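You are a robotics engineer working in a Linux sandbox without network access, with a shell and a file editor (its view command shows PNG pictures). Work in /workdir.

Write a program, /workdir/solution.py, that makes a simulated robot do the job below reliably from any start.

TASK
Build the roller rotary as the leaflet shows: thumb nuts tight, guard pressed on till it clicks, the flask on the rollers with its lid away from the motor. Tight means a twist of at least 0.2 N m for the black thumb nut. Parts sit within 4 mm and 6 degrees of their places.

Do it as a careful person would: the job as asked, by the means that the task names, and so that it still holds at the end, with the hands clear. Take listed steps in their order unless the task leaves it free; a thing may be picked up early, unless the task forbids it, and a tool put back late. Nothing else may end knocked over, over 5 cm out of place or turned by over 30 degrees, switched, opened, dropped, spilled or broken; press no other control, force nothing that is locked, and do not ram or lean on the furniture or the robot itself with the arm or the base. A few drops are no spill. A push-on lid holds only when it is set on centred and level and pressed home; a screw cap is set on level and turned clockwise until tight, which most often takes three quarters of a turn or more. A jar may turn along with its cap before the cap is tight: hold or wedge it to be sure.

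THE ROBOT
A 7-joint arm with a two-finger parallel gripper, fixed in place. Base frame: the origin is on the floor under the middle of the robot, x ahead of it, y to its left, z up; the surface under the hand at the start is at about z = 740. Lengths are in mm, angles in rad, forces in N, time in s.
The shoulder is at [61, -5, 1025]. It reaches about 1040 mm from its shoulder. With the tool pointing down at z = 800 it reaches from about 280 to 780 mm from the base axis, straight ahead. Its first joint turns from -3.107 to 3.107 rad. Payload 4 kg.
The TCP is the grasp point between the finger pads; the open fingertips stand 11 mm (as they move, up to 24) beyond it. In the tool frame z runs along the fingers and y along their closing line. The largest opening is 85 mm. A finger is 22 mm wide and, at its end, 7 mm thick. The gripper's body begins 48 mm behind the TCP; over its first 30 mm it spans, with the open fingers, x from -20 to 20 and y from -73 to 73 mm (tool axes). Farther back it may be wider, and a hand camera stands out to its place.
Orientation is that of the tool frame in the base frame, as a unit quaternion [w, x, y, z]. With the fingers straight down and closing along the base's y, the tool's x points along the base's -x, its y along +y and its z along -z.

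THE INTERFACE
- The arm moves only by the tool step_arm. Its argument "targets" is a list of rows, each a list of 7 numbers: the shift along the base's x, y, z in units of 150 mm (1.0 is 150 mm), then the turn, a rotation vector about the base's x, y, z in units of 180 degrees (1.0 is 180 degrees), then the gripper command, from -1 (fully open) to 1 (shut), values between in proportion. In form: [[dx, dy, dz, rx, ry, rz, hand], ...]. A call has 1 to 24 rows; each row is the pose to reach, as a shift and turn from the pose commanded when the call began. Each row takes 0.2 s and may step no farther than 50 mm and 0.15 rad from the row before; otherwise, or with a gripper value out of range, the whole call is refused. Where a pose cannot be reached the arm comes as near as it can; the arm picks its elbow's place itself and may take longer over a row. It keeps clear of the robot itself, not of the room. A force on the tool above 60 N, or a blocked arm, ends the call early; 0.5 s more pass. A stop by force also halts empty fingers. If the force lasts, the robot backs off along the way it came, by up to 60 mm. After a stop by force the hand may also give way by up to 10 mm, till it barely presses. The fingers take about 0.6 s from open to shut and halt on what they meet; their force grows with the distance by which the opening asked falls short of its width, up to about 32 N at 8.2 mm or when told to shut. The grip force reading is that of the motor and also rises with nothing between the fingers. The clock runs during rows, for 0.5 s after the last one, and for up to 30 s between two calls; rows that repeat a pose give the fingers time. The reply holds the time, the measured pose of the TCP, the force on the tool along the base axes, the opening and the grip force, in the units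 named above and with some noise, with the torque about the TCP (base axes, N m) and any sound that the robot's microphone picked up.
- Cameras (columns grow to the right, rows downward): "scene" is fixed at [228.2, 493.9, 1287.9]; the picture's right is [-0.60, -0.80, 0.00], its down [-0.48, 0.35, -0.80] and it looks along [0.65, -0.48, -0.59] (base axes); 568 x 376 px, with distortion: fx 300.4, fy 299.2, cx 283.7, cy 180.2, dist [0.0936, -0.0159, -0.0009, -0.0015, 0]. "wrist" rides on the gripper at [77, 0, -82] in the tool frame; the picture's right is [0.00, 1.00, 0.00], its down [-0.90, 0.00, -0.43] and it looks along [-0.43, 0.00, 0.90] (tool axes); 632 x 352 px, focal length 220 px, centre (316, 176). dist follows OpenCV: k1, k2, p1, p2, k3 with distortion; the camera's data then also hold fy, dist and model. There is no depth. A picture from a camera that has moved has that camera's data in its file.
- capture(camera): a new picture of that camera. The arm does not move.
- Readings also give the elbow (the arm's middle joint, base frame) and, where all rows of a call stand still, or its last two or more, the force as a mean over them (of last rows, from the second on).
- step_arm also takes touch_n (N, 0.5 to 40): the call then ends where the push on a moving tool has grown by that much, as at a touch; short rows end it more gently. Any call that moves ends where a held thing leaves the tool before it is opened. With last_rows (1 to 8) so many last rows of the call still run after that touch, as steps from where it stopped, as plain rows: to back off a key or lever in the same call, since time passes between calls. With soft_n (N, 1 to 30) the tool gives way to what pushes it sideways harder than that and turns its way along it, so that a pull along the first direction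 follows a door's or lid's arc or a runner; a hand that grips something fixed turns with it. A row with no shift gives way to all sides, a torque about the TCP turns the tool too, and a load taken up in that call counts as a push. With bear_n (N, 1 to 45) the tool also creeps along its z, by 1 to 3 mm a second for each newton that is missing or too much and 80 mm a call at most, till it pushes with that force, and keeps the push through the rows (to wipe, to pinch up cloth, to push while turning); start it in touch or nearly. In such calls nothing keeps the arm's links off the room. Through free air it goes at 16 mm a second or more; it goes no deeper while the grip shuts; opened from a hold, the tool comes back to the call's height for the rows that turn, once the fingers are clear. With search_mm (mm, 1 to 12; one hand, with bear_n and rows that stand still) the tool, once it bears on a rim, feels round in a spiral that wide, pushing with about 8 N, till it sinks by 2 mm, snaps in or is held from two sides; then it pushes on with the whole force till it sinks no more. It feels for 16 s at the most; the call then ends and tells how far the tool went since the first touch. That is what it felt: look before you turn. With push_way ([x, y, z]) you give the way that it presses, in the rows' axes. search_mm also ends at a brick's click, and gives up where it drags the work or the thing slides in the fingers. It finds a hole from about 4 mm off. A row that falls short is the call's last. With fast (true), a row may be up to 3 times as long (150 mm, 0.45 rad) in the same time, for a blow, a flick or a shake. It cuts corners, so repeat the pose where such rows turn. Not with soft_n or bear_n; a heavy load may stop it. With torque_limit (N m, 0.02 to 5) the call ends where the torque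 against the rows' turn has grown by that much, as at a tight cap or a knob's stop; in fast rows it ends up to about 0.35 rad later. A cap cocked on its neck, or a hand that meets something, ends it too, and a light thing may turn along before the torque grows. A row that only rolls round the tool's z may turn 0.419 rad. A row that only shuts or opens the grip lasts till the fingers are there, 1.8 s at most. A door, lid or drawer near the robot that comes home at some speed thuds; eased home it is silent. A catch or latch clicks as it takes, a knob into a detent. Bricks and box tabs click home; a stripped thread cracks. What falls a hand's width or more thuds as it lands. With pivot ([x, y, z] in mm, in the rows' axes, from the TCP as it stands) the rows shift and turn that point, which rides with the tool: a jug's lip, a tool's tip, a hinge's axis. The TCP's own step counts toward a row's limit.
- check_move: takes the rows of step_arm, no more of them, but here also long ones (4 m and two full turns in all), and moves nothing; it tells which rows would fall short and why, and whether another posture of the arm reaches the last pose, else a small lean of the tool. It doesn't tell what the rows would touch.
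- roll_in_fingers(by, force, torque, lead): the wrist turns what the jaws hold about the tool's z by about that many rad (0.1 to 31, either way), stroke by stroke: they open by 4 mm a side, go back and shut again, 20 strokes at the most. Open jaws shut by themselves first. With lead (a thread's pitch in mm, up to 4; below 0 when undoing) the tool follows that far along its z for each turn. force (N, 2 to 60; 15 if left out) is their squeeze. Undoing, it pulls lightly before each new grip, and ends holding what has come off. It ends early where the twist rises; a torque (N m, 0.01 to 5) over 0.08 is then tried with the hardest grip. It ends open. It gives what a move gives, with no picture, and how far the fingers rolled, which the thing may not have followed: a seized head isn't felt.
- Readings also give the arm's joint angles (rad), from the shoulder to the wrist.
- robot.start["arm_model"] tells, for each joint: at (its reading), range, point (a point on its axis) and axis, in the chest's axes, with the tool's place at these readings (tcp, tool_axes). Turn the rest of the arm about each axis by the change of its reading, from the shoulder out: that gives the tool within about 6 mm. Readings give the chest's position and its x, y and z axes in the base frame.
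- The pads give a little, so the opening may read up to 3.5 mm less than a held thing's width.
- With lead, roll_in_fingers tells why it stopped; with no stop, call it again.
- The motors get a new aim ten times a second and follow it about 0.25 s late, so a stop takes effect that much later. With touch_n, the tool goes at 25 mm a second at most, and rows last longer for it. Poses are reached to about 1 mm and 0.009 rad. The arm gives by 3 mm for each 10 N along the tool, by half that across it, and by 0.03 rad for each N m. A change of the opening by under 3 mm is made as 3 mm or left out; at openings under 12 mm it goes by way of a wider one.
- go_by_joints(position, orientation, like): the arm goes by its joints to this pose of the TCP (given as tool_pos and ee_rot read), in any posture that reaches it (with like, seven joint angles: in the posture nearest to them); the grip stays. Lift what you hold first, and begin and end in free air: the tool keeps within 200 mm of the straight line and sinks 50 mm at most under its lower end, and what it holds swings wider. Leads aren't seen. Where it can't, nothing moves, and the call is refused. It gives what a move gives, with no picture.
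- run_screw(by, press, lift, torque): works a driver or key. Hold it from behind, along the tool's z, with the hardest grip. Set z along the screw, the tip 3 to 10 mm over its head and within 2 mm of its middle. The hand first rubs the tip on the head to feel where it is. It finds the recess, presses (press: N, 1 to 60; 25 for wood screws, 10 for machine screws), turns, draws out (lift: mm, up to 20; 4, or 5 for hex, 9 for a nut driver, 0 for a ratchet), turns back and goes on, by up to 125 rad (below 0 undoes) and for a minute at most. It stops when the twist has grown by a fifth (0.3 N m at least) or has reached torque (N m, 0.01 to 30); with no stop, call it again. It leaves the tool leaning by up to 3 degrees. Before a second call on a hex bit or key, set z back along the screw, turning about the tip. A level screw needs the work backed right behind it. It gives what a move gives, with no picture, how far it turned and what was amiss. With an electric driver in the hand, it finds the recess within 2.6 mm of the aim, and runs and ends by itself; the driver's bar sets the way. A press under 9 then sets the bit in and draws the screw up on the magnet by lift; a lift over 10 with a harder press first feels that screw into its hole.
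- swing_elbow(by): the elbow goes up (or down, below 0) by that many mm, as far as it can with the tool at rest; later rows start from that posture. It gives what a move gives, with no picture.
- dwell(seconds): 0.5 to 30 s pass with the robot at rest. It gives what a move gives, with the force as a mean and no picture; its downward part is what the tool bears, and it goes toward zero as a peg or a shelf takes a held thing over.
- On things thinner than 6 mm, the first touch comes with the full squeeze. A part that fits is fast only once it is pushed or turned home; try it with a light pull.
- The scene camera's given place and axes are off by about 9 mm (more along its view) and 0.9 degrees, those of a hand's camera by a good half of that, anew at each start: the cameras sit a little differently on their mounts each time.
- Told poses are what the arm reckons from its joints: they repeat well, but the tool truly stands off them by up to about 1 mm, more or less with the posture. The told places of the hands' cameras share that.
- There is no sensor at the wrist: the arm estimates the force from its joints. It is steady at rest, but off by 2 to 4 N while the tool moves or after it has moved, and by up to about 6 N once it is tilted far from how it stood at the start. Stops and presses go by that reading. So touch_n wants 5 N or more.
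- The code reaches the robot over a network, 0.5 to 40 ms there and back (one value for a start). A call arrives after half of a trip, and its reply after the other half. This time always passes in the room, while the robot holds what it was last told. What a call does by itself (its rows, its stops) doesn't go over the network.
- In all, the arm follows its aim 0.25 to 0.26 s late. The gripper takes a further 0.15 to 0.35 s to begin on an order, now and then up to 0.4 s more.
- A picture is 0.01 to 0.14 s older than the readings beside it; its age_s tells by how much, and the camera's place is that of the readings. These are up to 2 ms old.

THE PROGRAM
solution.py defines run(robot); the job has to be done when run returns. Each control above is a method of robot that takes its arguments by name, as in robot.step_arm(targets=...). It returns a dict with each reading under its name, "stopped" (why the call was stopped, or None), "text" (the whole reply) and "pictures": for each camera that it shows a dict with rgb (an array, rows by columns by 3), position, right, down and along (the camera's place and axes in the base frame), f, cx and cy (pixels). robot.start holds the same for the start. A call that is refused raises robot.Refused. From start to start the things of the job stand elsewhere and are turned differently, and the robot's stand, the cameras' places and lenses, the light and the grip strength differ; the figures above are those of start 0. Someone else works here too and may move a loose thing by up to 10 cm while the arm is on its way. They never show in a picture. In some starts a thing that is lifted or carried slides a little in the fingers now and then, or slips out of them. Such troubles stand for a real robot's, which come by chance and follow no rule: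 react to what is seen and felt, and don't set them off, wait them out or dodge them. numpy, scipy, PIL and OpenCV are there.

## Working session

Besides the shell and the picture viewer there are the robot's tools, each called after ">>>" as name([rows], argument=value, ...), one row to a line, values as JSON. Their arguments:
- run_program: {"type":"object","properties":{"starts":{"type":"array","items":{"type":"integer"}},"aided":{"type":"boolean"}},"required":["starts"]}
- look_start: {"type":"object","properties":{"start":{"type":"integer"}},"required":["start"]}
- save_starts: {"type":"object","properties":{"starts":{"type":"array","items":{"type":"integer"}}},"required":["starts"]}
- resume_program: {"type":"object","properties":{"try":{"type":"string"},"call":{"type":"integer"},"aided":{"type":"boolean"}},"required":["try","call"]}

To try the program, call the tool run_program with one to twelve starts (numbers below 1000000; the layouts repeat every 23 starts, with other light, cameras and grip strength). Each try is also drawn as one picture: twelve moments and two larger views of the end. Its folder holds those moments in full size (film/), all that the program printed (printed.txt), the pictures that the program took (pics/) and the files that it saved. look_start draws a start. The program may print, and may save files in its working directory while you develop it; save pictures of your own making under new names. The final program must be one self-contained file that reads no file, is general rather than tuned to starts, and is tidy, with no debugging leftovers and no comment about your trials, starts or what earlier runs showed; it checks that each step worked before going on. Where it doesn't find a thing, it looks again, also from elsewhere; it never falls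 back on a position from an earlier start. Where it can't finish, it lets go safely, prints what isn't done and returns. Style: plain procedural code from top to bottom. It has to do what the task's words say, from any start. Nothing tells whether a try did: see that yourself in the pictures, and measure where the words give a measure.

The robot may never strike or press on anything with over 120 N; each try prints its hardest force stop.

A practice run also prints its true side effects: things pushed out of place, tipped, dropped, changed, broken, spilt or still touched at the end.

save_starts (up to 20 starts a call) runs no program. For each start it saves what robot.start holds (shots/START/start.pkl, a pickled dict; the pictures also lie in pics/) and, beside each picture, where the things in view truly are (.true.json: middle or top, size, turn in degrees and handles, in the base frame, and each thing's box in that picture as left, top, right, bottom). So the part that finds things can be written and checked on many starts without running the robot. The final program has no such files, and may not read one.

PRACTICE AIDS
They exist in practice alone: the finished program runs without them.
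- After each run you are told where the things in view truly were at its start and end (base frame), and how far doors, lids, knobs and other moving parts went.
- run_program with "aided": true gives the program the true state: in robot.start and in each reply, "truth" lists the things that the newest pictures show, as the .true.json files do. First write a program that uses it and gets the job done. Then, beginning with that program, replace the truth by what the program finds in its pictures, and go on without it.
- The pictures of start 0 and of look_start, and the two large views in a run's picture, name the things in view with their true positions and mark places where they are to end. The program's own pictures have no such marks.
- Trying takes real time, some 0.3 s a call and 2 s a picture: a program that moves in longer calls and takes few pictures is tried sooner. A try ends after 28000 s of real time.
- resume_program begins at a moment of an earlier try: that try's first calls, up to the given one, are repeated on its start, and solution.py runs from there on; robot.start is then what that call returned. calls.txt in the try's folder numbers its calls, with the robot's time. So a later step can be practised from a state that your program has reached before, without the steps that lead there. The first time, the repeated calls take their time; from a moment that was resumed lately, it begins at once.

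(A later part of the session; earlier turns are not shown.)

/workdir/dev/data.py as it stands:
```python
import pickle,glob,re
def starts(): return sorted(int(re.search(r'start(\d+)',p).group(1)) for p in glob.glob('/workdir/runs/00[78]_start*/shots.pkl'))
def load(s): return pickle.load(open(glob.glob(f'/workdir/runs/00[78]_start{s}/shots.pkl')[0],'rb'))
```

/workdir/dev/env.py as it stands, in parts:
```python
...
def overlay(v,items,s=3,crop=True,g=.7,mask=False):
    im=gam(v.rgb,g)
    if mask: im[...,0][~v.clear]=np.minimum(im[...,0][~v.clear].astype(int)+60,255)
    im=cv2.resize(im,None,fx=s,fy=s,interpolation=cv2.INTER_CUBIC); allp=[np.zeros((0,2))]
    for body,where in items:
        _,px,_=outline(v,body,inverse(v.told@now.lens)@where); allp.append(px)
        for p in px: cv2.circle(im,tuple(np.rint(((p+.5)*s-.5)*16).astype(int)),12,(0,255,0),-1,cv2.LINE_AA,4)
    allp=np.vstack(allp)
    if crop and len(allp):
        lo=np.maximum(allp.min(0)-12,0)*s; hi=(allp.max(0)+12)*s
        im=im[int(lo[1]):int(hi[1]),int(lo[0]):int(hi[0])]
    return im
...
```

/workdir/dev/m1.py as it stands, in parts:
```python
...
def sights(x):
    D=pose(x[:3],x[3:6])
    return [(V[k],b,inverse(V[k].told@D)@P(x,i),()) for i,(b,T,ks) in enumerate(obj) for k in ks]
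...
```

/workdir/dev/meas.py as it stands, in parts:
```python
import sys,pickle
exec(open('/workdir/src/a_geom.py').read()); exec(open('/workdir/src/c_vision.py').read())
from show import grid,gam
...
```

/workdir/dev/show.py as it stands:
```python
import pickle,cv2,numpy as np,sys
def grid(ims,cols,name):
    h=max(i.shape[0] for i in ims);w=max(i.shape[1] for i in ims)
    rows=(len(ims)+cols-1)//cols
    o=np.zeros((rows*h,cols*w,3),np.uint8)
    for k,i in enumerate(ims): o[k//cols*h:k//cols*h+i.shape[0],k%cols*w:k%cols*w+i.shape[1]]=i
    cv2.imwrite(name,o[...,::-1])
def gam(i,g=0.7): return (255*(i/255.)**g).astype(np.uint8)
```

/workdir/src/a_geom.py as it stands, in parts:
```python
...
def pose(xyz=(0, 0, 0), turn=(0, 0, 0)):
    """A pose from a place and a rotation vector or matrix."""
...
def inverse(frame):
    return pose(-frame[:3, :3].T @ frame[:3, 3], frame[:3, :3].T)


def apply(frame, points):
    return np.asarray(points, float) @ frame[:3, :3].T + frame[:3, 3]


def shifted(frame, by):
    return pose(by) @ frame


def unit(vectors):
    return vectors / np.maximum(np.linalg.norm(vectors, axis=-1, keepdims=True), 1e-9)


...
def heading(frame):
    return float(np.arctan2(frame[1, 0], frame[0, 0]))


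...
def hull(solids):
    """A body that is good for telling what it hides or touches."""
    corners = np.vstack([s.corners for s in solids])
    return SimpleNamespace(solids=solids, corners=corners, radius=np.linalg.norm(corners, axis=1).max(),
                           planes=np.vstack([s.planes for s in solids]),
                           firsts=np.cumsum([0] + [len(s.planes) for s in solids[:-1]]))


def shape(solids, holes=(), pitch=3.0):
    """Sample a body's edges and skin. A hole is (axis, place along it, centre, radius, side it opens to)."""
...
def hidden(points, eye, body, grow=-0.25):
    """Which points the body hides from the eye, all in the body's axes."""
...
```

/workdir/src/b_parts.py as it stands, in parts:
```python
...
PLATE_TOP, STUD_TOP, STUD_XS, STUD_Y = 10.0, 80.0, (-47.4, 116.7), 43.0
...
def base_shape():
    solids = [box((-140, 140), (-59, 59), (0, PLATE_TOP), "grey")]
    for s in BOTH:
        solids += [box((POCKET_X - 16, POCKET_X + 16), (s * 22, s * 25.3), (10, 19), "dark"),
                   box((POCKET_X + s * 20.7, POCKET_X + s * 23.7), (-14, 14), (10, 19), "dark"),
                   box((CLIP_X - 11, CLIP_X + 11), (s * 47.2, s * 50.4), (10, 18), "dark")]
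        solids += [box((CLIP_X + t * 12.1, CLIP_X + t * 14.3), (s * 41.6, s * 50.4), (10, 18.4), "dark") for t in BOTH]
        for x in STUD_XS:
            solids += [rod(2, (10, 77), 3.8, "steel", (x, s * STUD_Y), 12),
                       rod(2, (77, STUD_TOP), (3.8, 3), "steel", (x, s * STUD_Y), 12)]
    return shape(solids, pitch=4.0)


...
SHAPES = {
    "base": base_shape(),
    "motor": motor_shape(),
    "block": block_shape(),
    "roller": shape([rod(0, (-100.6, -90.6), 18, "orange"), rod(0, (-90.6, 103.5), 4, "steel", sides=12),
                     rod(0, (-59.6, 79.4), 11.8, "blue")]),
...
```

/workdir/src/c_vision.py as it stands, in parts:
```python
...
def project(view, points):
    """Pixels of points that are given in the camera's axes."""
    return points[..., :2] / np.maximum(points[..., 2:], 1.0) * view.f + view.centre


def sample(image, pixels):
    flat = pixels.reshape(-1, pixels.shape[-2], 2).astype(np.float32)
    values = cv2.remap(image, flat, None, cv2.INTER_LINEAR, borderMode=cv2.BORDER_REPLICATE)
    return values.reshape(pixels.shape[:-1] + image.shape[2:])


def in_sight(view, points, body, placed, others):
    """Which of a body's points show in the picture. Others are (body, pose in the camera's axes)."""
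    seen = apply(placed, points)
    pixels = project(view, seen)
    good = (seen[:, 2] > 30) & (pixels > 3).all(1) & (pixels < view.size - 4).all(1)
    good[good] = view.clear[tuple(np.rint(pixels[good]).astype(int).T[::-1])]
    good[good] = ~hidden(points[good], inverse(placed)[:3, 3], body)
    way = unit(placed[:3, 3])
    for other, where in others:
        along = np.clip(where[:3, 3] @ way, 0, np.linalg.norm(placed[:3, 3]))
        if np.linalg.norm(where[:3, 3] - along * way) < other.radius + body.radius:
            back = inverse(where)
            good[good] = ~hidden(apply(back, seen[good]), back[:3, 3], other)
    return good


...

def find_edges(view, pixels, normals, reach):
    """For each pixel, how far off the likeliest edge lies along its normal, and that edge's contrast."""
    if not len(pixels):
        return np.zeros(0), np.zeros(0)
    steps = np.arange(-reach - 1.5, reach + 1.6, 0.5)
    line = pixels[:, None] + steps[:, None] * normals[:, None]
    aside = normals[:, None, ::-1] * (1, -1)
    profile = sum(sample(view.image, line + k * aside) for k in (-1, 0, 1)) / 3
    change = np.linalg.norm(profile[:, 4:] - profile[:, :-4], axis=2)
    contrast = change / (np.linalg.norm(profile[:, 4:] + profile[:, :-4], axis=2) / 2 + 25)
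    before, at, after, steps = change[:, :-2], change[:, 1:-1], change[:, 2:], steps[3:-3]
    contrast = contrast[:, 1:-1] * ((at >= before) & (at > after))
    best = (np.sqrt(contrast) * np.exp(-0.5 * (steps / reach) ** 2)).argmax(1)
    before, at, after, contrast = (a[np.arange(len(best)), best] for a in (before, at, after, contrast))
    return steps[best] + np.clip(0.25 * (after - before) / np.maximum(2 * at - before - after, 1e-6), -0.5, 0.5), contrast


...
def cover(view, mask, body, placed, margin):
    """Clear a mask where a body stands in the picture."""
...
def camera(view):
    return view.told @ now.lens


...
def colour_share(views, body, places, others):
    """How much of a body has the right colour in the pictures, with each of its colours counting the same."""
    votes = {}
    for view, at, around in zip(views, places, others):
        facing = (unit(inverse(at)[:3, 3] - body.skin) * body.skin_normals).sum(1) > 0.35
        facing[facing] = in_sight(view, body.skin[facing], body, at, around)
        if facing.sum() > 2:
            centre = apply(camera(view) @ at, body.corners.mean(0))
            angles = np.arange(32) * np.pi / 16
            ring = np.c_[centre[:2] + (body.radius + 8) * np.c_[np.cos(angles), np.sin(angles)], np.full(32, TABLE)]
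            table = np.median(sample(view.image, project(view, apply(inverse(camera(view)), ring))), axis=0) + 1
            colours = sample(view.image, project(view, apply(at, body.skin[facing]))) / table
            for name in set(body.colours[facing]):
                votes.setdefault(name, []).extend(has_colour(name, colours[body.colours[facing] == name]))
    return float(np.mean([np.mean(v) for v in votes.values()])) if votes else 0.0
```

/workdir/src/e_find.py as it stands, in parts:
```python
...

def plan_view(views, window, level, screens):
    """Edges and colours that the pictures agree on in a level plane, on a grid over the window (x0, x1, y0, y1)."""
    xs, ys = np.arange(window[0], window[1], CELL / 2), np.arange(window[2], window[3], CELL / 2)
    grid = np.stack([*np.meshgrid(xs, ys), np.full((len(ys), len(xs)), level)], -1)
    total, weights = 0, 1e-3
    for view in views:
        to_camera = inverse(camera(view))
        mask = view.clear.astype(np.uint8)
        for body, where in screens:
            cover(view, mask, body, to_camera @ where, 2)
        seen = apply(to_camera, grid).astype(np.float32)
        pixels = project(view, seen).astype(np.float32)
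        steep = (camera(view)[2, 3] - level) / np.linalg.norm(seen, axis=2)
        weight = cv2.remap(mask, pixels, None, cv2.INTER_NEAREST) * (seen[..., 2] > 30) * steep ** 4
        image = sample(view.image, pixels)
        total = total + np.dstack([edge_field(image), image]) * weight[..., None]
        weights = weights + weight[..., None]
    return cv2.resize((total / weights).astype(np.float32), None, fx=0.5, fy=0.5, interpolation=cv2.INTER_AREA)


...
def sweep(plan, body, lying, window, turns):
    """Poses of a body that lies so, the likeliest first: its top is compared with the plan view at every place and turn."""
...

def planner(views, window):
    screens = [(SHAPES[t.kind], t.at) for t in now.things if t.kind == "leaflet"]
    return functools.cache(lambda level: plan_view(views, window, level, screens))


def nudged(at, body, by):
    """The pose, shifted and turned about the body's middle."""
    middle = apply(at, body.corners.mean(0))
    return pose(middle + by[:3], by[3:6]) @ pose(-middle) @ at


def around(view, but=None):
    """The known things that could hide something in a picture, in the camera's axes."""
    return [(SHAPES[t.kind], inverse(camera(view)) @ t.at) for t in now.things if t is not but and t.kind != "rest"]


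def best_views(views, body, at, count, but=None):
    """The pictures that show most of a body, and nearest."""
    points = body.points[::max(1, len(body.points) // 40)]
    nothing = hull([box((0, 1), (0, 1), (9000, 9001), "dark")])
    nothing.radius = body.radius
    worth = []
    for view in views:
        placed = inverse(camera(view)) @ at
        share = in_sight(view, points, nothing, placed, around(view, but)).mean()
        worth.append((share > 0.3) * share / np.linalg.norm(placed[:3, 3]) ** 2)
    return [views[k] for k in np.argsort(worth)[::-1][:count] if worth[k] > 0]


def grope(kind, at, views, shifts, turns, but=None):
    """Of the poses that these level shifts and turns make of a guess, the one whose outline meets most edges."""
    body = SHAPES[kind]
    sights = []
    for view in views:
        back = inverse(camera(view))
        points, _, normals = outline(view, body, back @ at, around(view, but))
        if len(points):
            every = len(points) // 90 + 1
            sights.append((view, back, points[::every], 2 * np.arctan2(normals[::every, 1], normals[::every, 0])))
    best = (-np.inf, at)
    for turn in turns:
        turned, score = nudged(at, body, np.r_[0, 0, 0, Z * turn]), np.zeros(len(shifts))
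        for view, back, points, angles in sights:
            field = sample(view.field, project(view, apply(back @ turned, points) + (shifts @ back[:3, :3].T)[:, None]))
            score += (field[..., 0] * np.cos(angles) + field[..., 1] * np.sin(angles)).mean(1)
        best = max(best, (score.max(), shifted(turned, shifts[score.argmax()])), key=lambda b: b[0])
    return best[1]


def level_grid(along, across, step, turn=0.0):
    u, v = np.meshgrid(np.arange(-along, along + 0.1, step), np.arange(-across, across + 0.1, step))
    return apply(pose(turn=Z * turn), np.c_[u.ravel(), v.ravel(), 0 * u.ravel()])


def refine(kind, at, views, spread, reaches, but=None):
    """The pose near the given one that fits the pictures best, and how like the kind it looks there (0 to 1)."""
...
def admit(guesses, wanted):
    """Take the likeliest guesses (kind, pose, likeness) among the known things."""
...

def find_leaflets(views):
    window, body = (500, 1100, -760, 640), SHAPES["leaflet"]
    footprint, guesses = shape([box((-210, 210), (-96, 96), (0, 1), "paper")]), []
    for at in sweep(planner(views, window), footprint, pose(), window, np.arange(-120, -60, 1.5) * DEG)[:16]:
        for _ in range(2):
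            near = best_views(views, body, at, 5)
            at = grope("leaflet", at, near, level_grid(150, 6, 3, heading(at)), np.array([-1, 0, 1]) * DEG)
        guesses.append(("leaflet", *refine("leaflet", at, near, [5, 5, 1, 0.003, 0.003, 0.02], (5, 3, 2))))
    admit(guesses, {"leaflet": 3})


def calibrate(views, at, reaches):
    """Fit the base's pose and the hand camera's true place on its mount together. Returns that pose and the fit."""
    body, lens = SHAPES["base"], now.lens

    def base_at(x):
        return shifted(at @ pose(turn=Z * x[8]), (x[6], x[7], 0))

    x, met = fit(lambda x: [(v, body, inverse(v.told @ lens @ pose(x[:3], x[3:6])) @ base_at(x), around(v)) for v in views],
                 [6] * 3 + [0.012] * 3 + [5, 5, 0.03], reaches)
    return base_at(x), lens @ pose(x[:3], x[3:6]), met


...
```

```bash
cd /workdir && python - <<'E'
s=open('src/b_parts.py').read()
s=s.replace('(0, PLATE_TOP), "grey")','(0, PLATE_TOP), "pale")').replace('"paper"','"pale"')
open('src/b_parts.py','w').write(s)
s=open('src/c_vision.py').read()
s=s.replace('"paper"','"pale"')
open('src/c_vision.py','w').write(s)
s=open('src/e_find.py').read()
s=s.replace('"paper"','"pale"')
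s=s.replace('''for t in now.things if t.kind == "leaflet"]
    return functools''','''for t in now.things if t.kind not in ("rest", "base")]
    return functools''')
a=s.index('def find_leaflets'); b=s.index('def calibrate')
s=s[:a]+'''def find_leaflets(views):
    """Add the standing leaflets to the known things, one by one, going by their foot lines."""
    window, body = (500, 1100, -760, 640), SHAPES["leaflet"]
    footprint, count = shape([box((-210, 210), (-96, -60), (0, 1), "pale")]), 0
    while count < len(now.things):
        count, guesses = len(now.things), []
        for foot in sweep(planner(views, window), footprint, pose(), window, np.arange(-120, -60, 1.5) * DEG)[:6]:
            for at in (foot, foot @ pose((0, 36, 0))):
                for span in (150, 60):
                    near = best_views(views, body, at, 5)
                    at = grope("leaflet", at, near, level_grid(span, 6, 3, heading(at)), np.array([-1, 0, 1]) * DEG)
                guesses.append(("leaflet", *refine("leaflet", at, near, [5, 5, 1, 0.003, 0.003, 0.02], (5, 3, 2))))
        admit(guesses, {"leaflet": 1})


'''+s[b:]
s=s.replace('''        if len(points):
            every = len(points) // 90 + 1
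            sights.append((view, back, points[::every], 2 * np.arctan2(normals[::every, 1], normals[::every, 0])))
''','''        if len(points):
            mask, every = np.pad(view.clear[1:-1, 1:-1], 1).astype(np.uint8), len(points) // 90 + 1
            for other, where in around(view, but):
                if other is SHAPES["leaflet"]:
                    cover(view, mask, other, where, 2)
            angles = 2 * np.arctan2(normals[::every, 1], normals[::every, 0])
            sights.append((view, view.field * mask[..., None], back, points[::every], angles))
''').replace('''        for view, back, points, angles in sights:
            field = sample(view.field, project''','''        for view, edges, back, points, angles in sights:
            field = sample(edges, project''')
open('src/e_find.py','w').write(s)
E
cd dev; python t5.py
```

```text
0 1.9 4.1 18.8 ['MISS leaflet', 'leaflets!=2']
1 3.3 5.4 19.3 ['MISS leaflet', 'leaflets!=2']
2 2.6 5.0 19.5 ['leaflets!=2']
3 3.3 5.7 20.6 ['MISS leaflet', 'leaflets!=2']
4 3.5 5.5 19.7 ['leaflets!=2']
5 2.1 4.4 18.1 ['leaflets!=2']
6 3.0 5.0 18.5 ['MISS flask', 'leaflet off 81 0 at [867.  14.] l0.57', 'leaflets!=2']
7 3.1 6.2 20.0 []
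8 2.4 4.4 18.2 ['leaflets!=2']
9 2.3 5.8 20.2 []
10 2.7 4.8 19.4 ['leaflets!=2']
11 2.9 5.3 20.1 ['leaflets!=2']
13 2.8 4.8 19.0 ['MISS leaflet', 'leaflets!=2']
20 2.3 3.3 17.2 ['MISS leaflet', 'leaflets!=2']
base [1 1 1 1] []
motor [0.69 0.7  0.72 0.73] [0.2  0.21 0.25 0.28]
block [0.76 0.79 0.8  0.8 ] [0.38 0.39 0.4  0.42]
bar [0.63 0.63 0.66 0.67] [0.37 0.38 0.38 0.43]
roller [0.65 0.68 0.68 0.69] []
flask [0.73 0.76 0.79 0.8 ] [0.41 0.41 0.42 0.49]
nut [0.84 0.85 0.87 0.88] [0.27 0.31 0.33 0.46]
guard [0.73 0.74 0.77 0.78] [0.35 0.36 0.36 0.38]
leaflet [0.54 0.7  0.78 0.78] [0.37 0.37 0.38 0.45]
rest [0.5  0.69 0.7  0.73] [0.51 0.53 0.54 0.55]
```

```bash
cd /workdir && python - <<'E'
s=open('src/c_vision.py').read()
a=s.index('def in_sight'); b=s.index('def find_edges')
s=s[:a]+'''def in_sight(view, seen, others):
    """Which points show in the picture. They and the others, a list of (body, pose), are in the camera's axes."""
    pixels = project(view, seen)
    good = (seen[:, 2] > 30) & (pixels > 3).all(1) & (pixels < view.size - 4).all(1)
    good[good] = view.clear[tuple(np.rint(pixels[good]).astype(int).T[::-1])]
    for other, where in others:
        middle = where[:3, 3]
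        along = np.clip(seen @ middle / (seen * seen).sum(1), 0, 1)
        close = good & (np.linalg.norm(middle - along[:, None] * seen, axis=1) < other.radius)
        if close.any():
            back = inverse(where)
            good[close] = ~hidden(apply(back, seen[close]), back[:3, 3], other)
    return good


def outline(view, body, placed, others=None):
    """The edges that a body shows to the camera: their points in its axes, their pixels and their normals in the picture.

    With others, only those are given that nothing hides and that lie in the picture.
    """
    eye = inverse(placed)[:3, 3]
    to_eye = unit(eye - body.points)
    left, right = (to_eye * body.left).sum(1), (to_eye * body.right).sum(1)
    index = np.flatnonzero((left * right < 0) | (body.crease & (np.minimum(left, right) > 0.12)))
    if others is not None:
        index = index[in_sight(view, apply(placed, body.points[index]), others)]
    index = index[~hidden(body.points[index], eye, body)]
    seen = apply(placed, body.points[index])
    pixels = project(view, seen)
    run = project(view, seen + body.tangents[index] @ placed[:3, :3].T) - pixels
    long = np.linalg.norm(run, axis=1) > 0.3 * view.f / np.linalg.norm(seen, axis=1)
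    return body.points[index][long], pixels[long], unit(run[long])[:, ::-1] * (1, -1)


'''+s[b:]
s=s.replace('''        facing[facing] = in_sight(view, body.skin[facing], body, at, around)
''','''        facing[facing] = in_sight(view, apply(at, body.skin[facing]), [*around, (body, at)])
''')
open('src/c_vision.py','w').write(s)
s=open('src/e_find.py').read()
s=s.replace('''    nothing = hull([box((0, 1), (0, 1), (9000, 9001), "dark")])
    nothing.radius = body.radius
''','').replace("in_sight(view, points, nothing, placed, around(view, but))","in_sight(view, apply(placed, points), around(view, but))")
a=s.index('def grope'); b=s.index('def level_grid')
s=s[:a]+'''def grope(kind, at, views, shifts, turns):
    """Of the poses that these level shifts and turns make of a guess, the one whose outline meets most edges."""
    body, sights = SHAPES[kind], []
    for view in views:
        back, mask = inverse(camera(view)), np.pad(view.clear[1:-1, 1:-1], 1).astype(np.uint8)
        for other, where in screens():
            cover(view, mask, other, back @ where, 2)
        points, _, normals = outline(view, body, back @ at)
        every = len(points) // 90 + 1
        angles = 2 * np.arctan2(normals[::every, 1], normals[::every, 0])
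        sights.append((view, view.field * mask[..., None], back, points[::every], angles))
    best = (-np.inf, at)
    for turn in turns:
        turned, score = nudged(at, body, np.r_[0, 0, 0, Z * turn]), np.zeros(len(shifts))
        for view, edges, back, points, angles in sights:
            field = sample(edges, project(view, apply(back @ turned, points) + (shifts @ back[:3, :3].T)[:, None]))
            score += (field[..., 0] * np.cos(angles) + field[..., 1] * np.sin(angles)).mean(1)
        best = max(best, (score.max(), shifted(turned, shifts[score.argmax()])), key=lambda b: b[0])
    return best[1]


'''+s[b:]
a=s.index('def planner'); b=s.index('def nudged')
s=s[:a]+'''def screens():
    """The known things whose share of a picture holds nothing new."""
    return [(SHAPES[t.kind], t.at) for t in now.things if t.kind not in ("rest", "base")]


def planner(views, window):
    known = screens()
    return functools.cache(lambda level: plan_view(views, window, level, known))


'''+s[b:]
s=s.replace("def plan_view(views, window, level, screens):","def plan_view(views, window, level, known):").replace("        for body, where in screens:","        for body, where in known:")
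a=s.index('def find_leaflets'); b=s.index('def calibrate')
s=s[:a]+'''def find_leaflets(views):
    """Add the standing leaflets to the known things, one by one, going by their foot lines."""
    window, body = (500, 1100, -760, 640), SHAPES["leaflet"]
    foot, count = shape([box((-210, 210), (-96, -94), (0, 1), "steel")]), 0
    while count < len(now.things):
        count, guesses = len(now.things), []
        for at in sweep(planner(views, window), foot, pose(), window, np.arange(-120, -60, 1.5) * DEG)[:8]:
            at = grope("leaflet", at, views, level_grid(240, 4, 4, heading(at)), np.array([-1, 0, 1]) * DEG)
            near = best_views(views, body, at, 5)
            guesses.append(("leaflet", *refine("leaflet", at, near, [5, 5, 1, 0.003, 0.003, 0.02], (5, 3, 2))))
        admit(guesses, {"leaflet": 1})


'''+s[b:]
s=s.replace("(share > 0.3)","(share > 0.2)")
open('src/e_find.py','w').write(s)
E
sed -i 's/outline(v,body,inverse(v.told@now.lens)@where)/outline(v,body,inverse(v.told@now.lens)@where,())/' dev/env.py
cd dev; python t5.py; python t5.py 0 | grep leaflet
```

```text
0 2.0 6.3 21.1 []
1 3.2 7.3 21.4 []
2 2.4 6.1 20.1 []
3 2.8 7.1 21.7 []
4 3.5 7.6 22.4 []
5 2.1 6.1 20.4 []
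6 3.2 7.3 21.8 []
7 3.3 7.6 22.2 []
8 2.5 6.5 21.0 []
9 2.4 6.6 21.7 []
10 2.8 7.1 21.7 []
11 2.6 6.6 20.4 []
13 2.6 6.5 20.4 []
20 2.3 6.2 20.6 []
base [1 1 1 1] []
motor [0.69 0.7  0.73 0.73] [0.14 0.16 0.18 0.19]
block [0.76 0.79 0.8  0.81] [0.38 0.4  0.41 0.43]
bar [0.63 0.63 0.66 0.68] [0.39 0.39 0.41 0.44]
roller [0.66 0.67 0.68 0.69] []
flask [0.74 0.74 0.76 0.79] [0.27 0.27 0.27 0.29]
nut [0.85 0.86 0.87 0.88] [0.3  0.33 0.34 0.47]
guard [0.73 0.74 0.78 0.78] [0.35 0.35 0.36 0.38]
leaflet [0.58 0.63 0.63 0.64] [0.31 0.31 0.31 0.31]
rest [0.5  0.68 0.7  0.73] [0.43 0.48 0.51 0.54]
leaflet [0.63 0.79] []
leaflet [867. 104. 742.] -90 0.63
leaflet [ 883. -419.  742.] -90 0.79
leaflet [ 883. -419.  742.] -90 0.79
leaflet [ 883. -419.  742.] -90 0.79
leaflet [ 883. -419.  742.] -90 0.79
leaflet [ 883. -419.  742.] -90 0.79
leaflet [ 882. -419.  742.] -90 0.73
leaflet [ 875. -105.  740.] -87 0.26
leaflet [867. 104. 742.] -90 0.63
leaflet [775. 107. 740.] -93 0.33
leaflet [780. 245. 740.] -92 0.15
leaflet [654.  37. 739.] -94 0.15
leaflet [653.  50. 739.] -93 0.1
leaflet [662. 194. 739.] -93 0.12
leaflet [776. 108. 740.] -93 0.34
leaflet [780. 270. 740.] -91 0.17
leaflet [781. 245. 740.] -92 0.17
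leaflet [781. 246. 740.] -92 0.15
leaflet [661. 194. 739.] -93 0.1
leaflet [653.  50. 739.] -93 0.1
leaflet [662. 194. 739.] -93 0.12
leaflet [780. 247. 740.] -92 0.22
leaflet [780. 229. 740.] -92 0.17
leaflet [781. 246. 740.] -92 0.18
```

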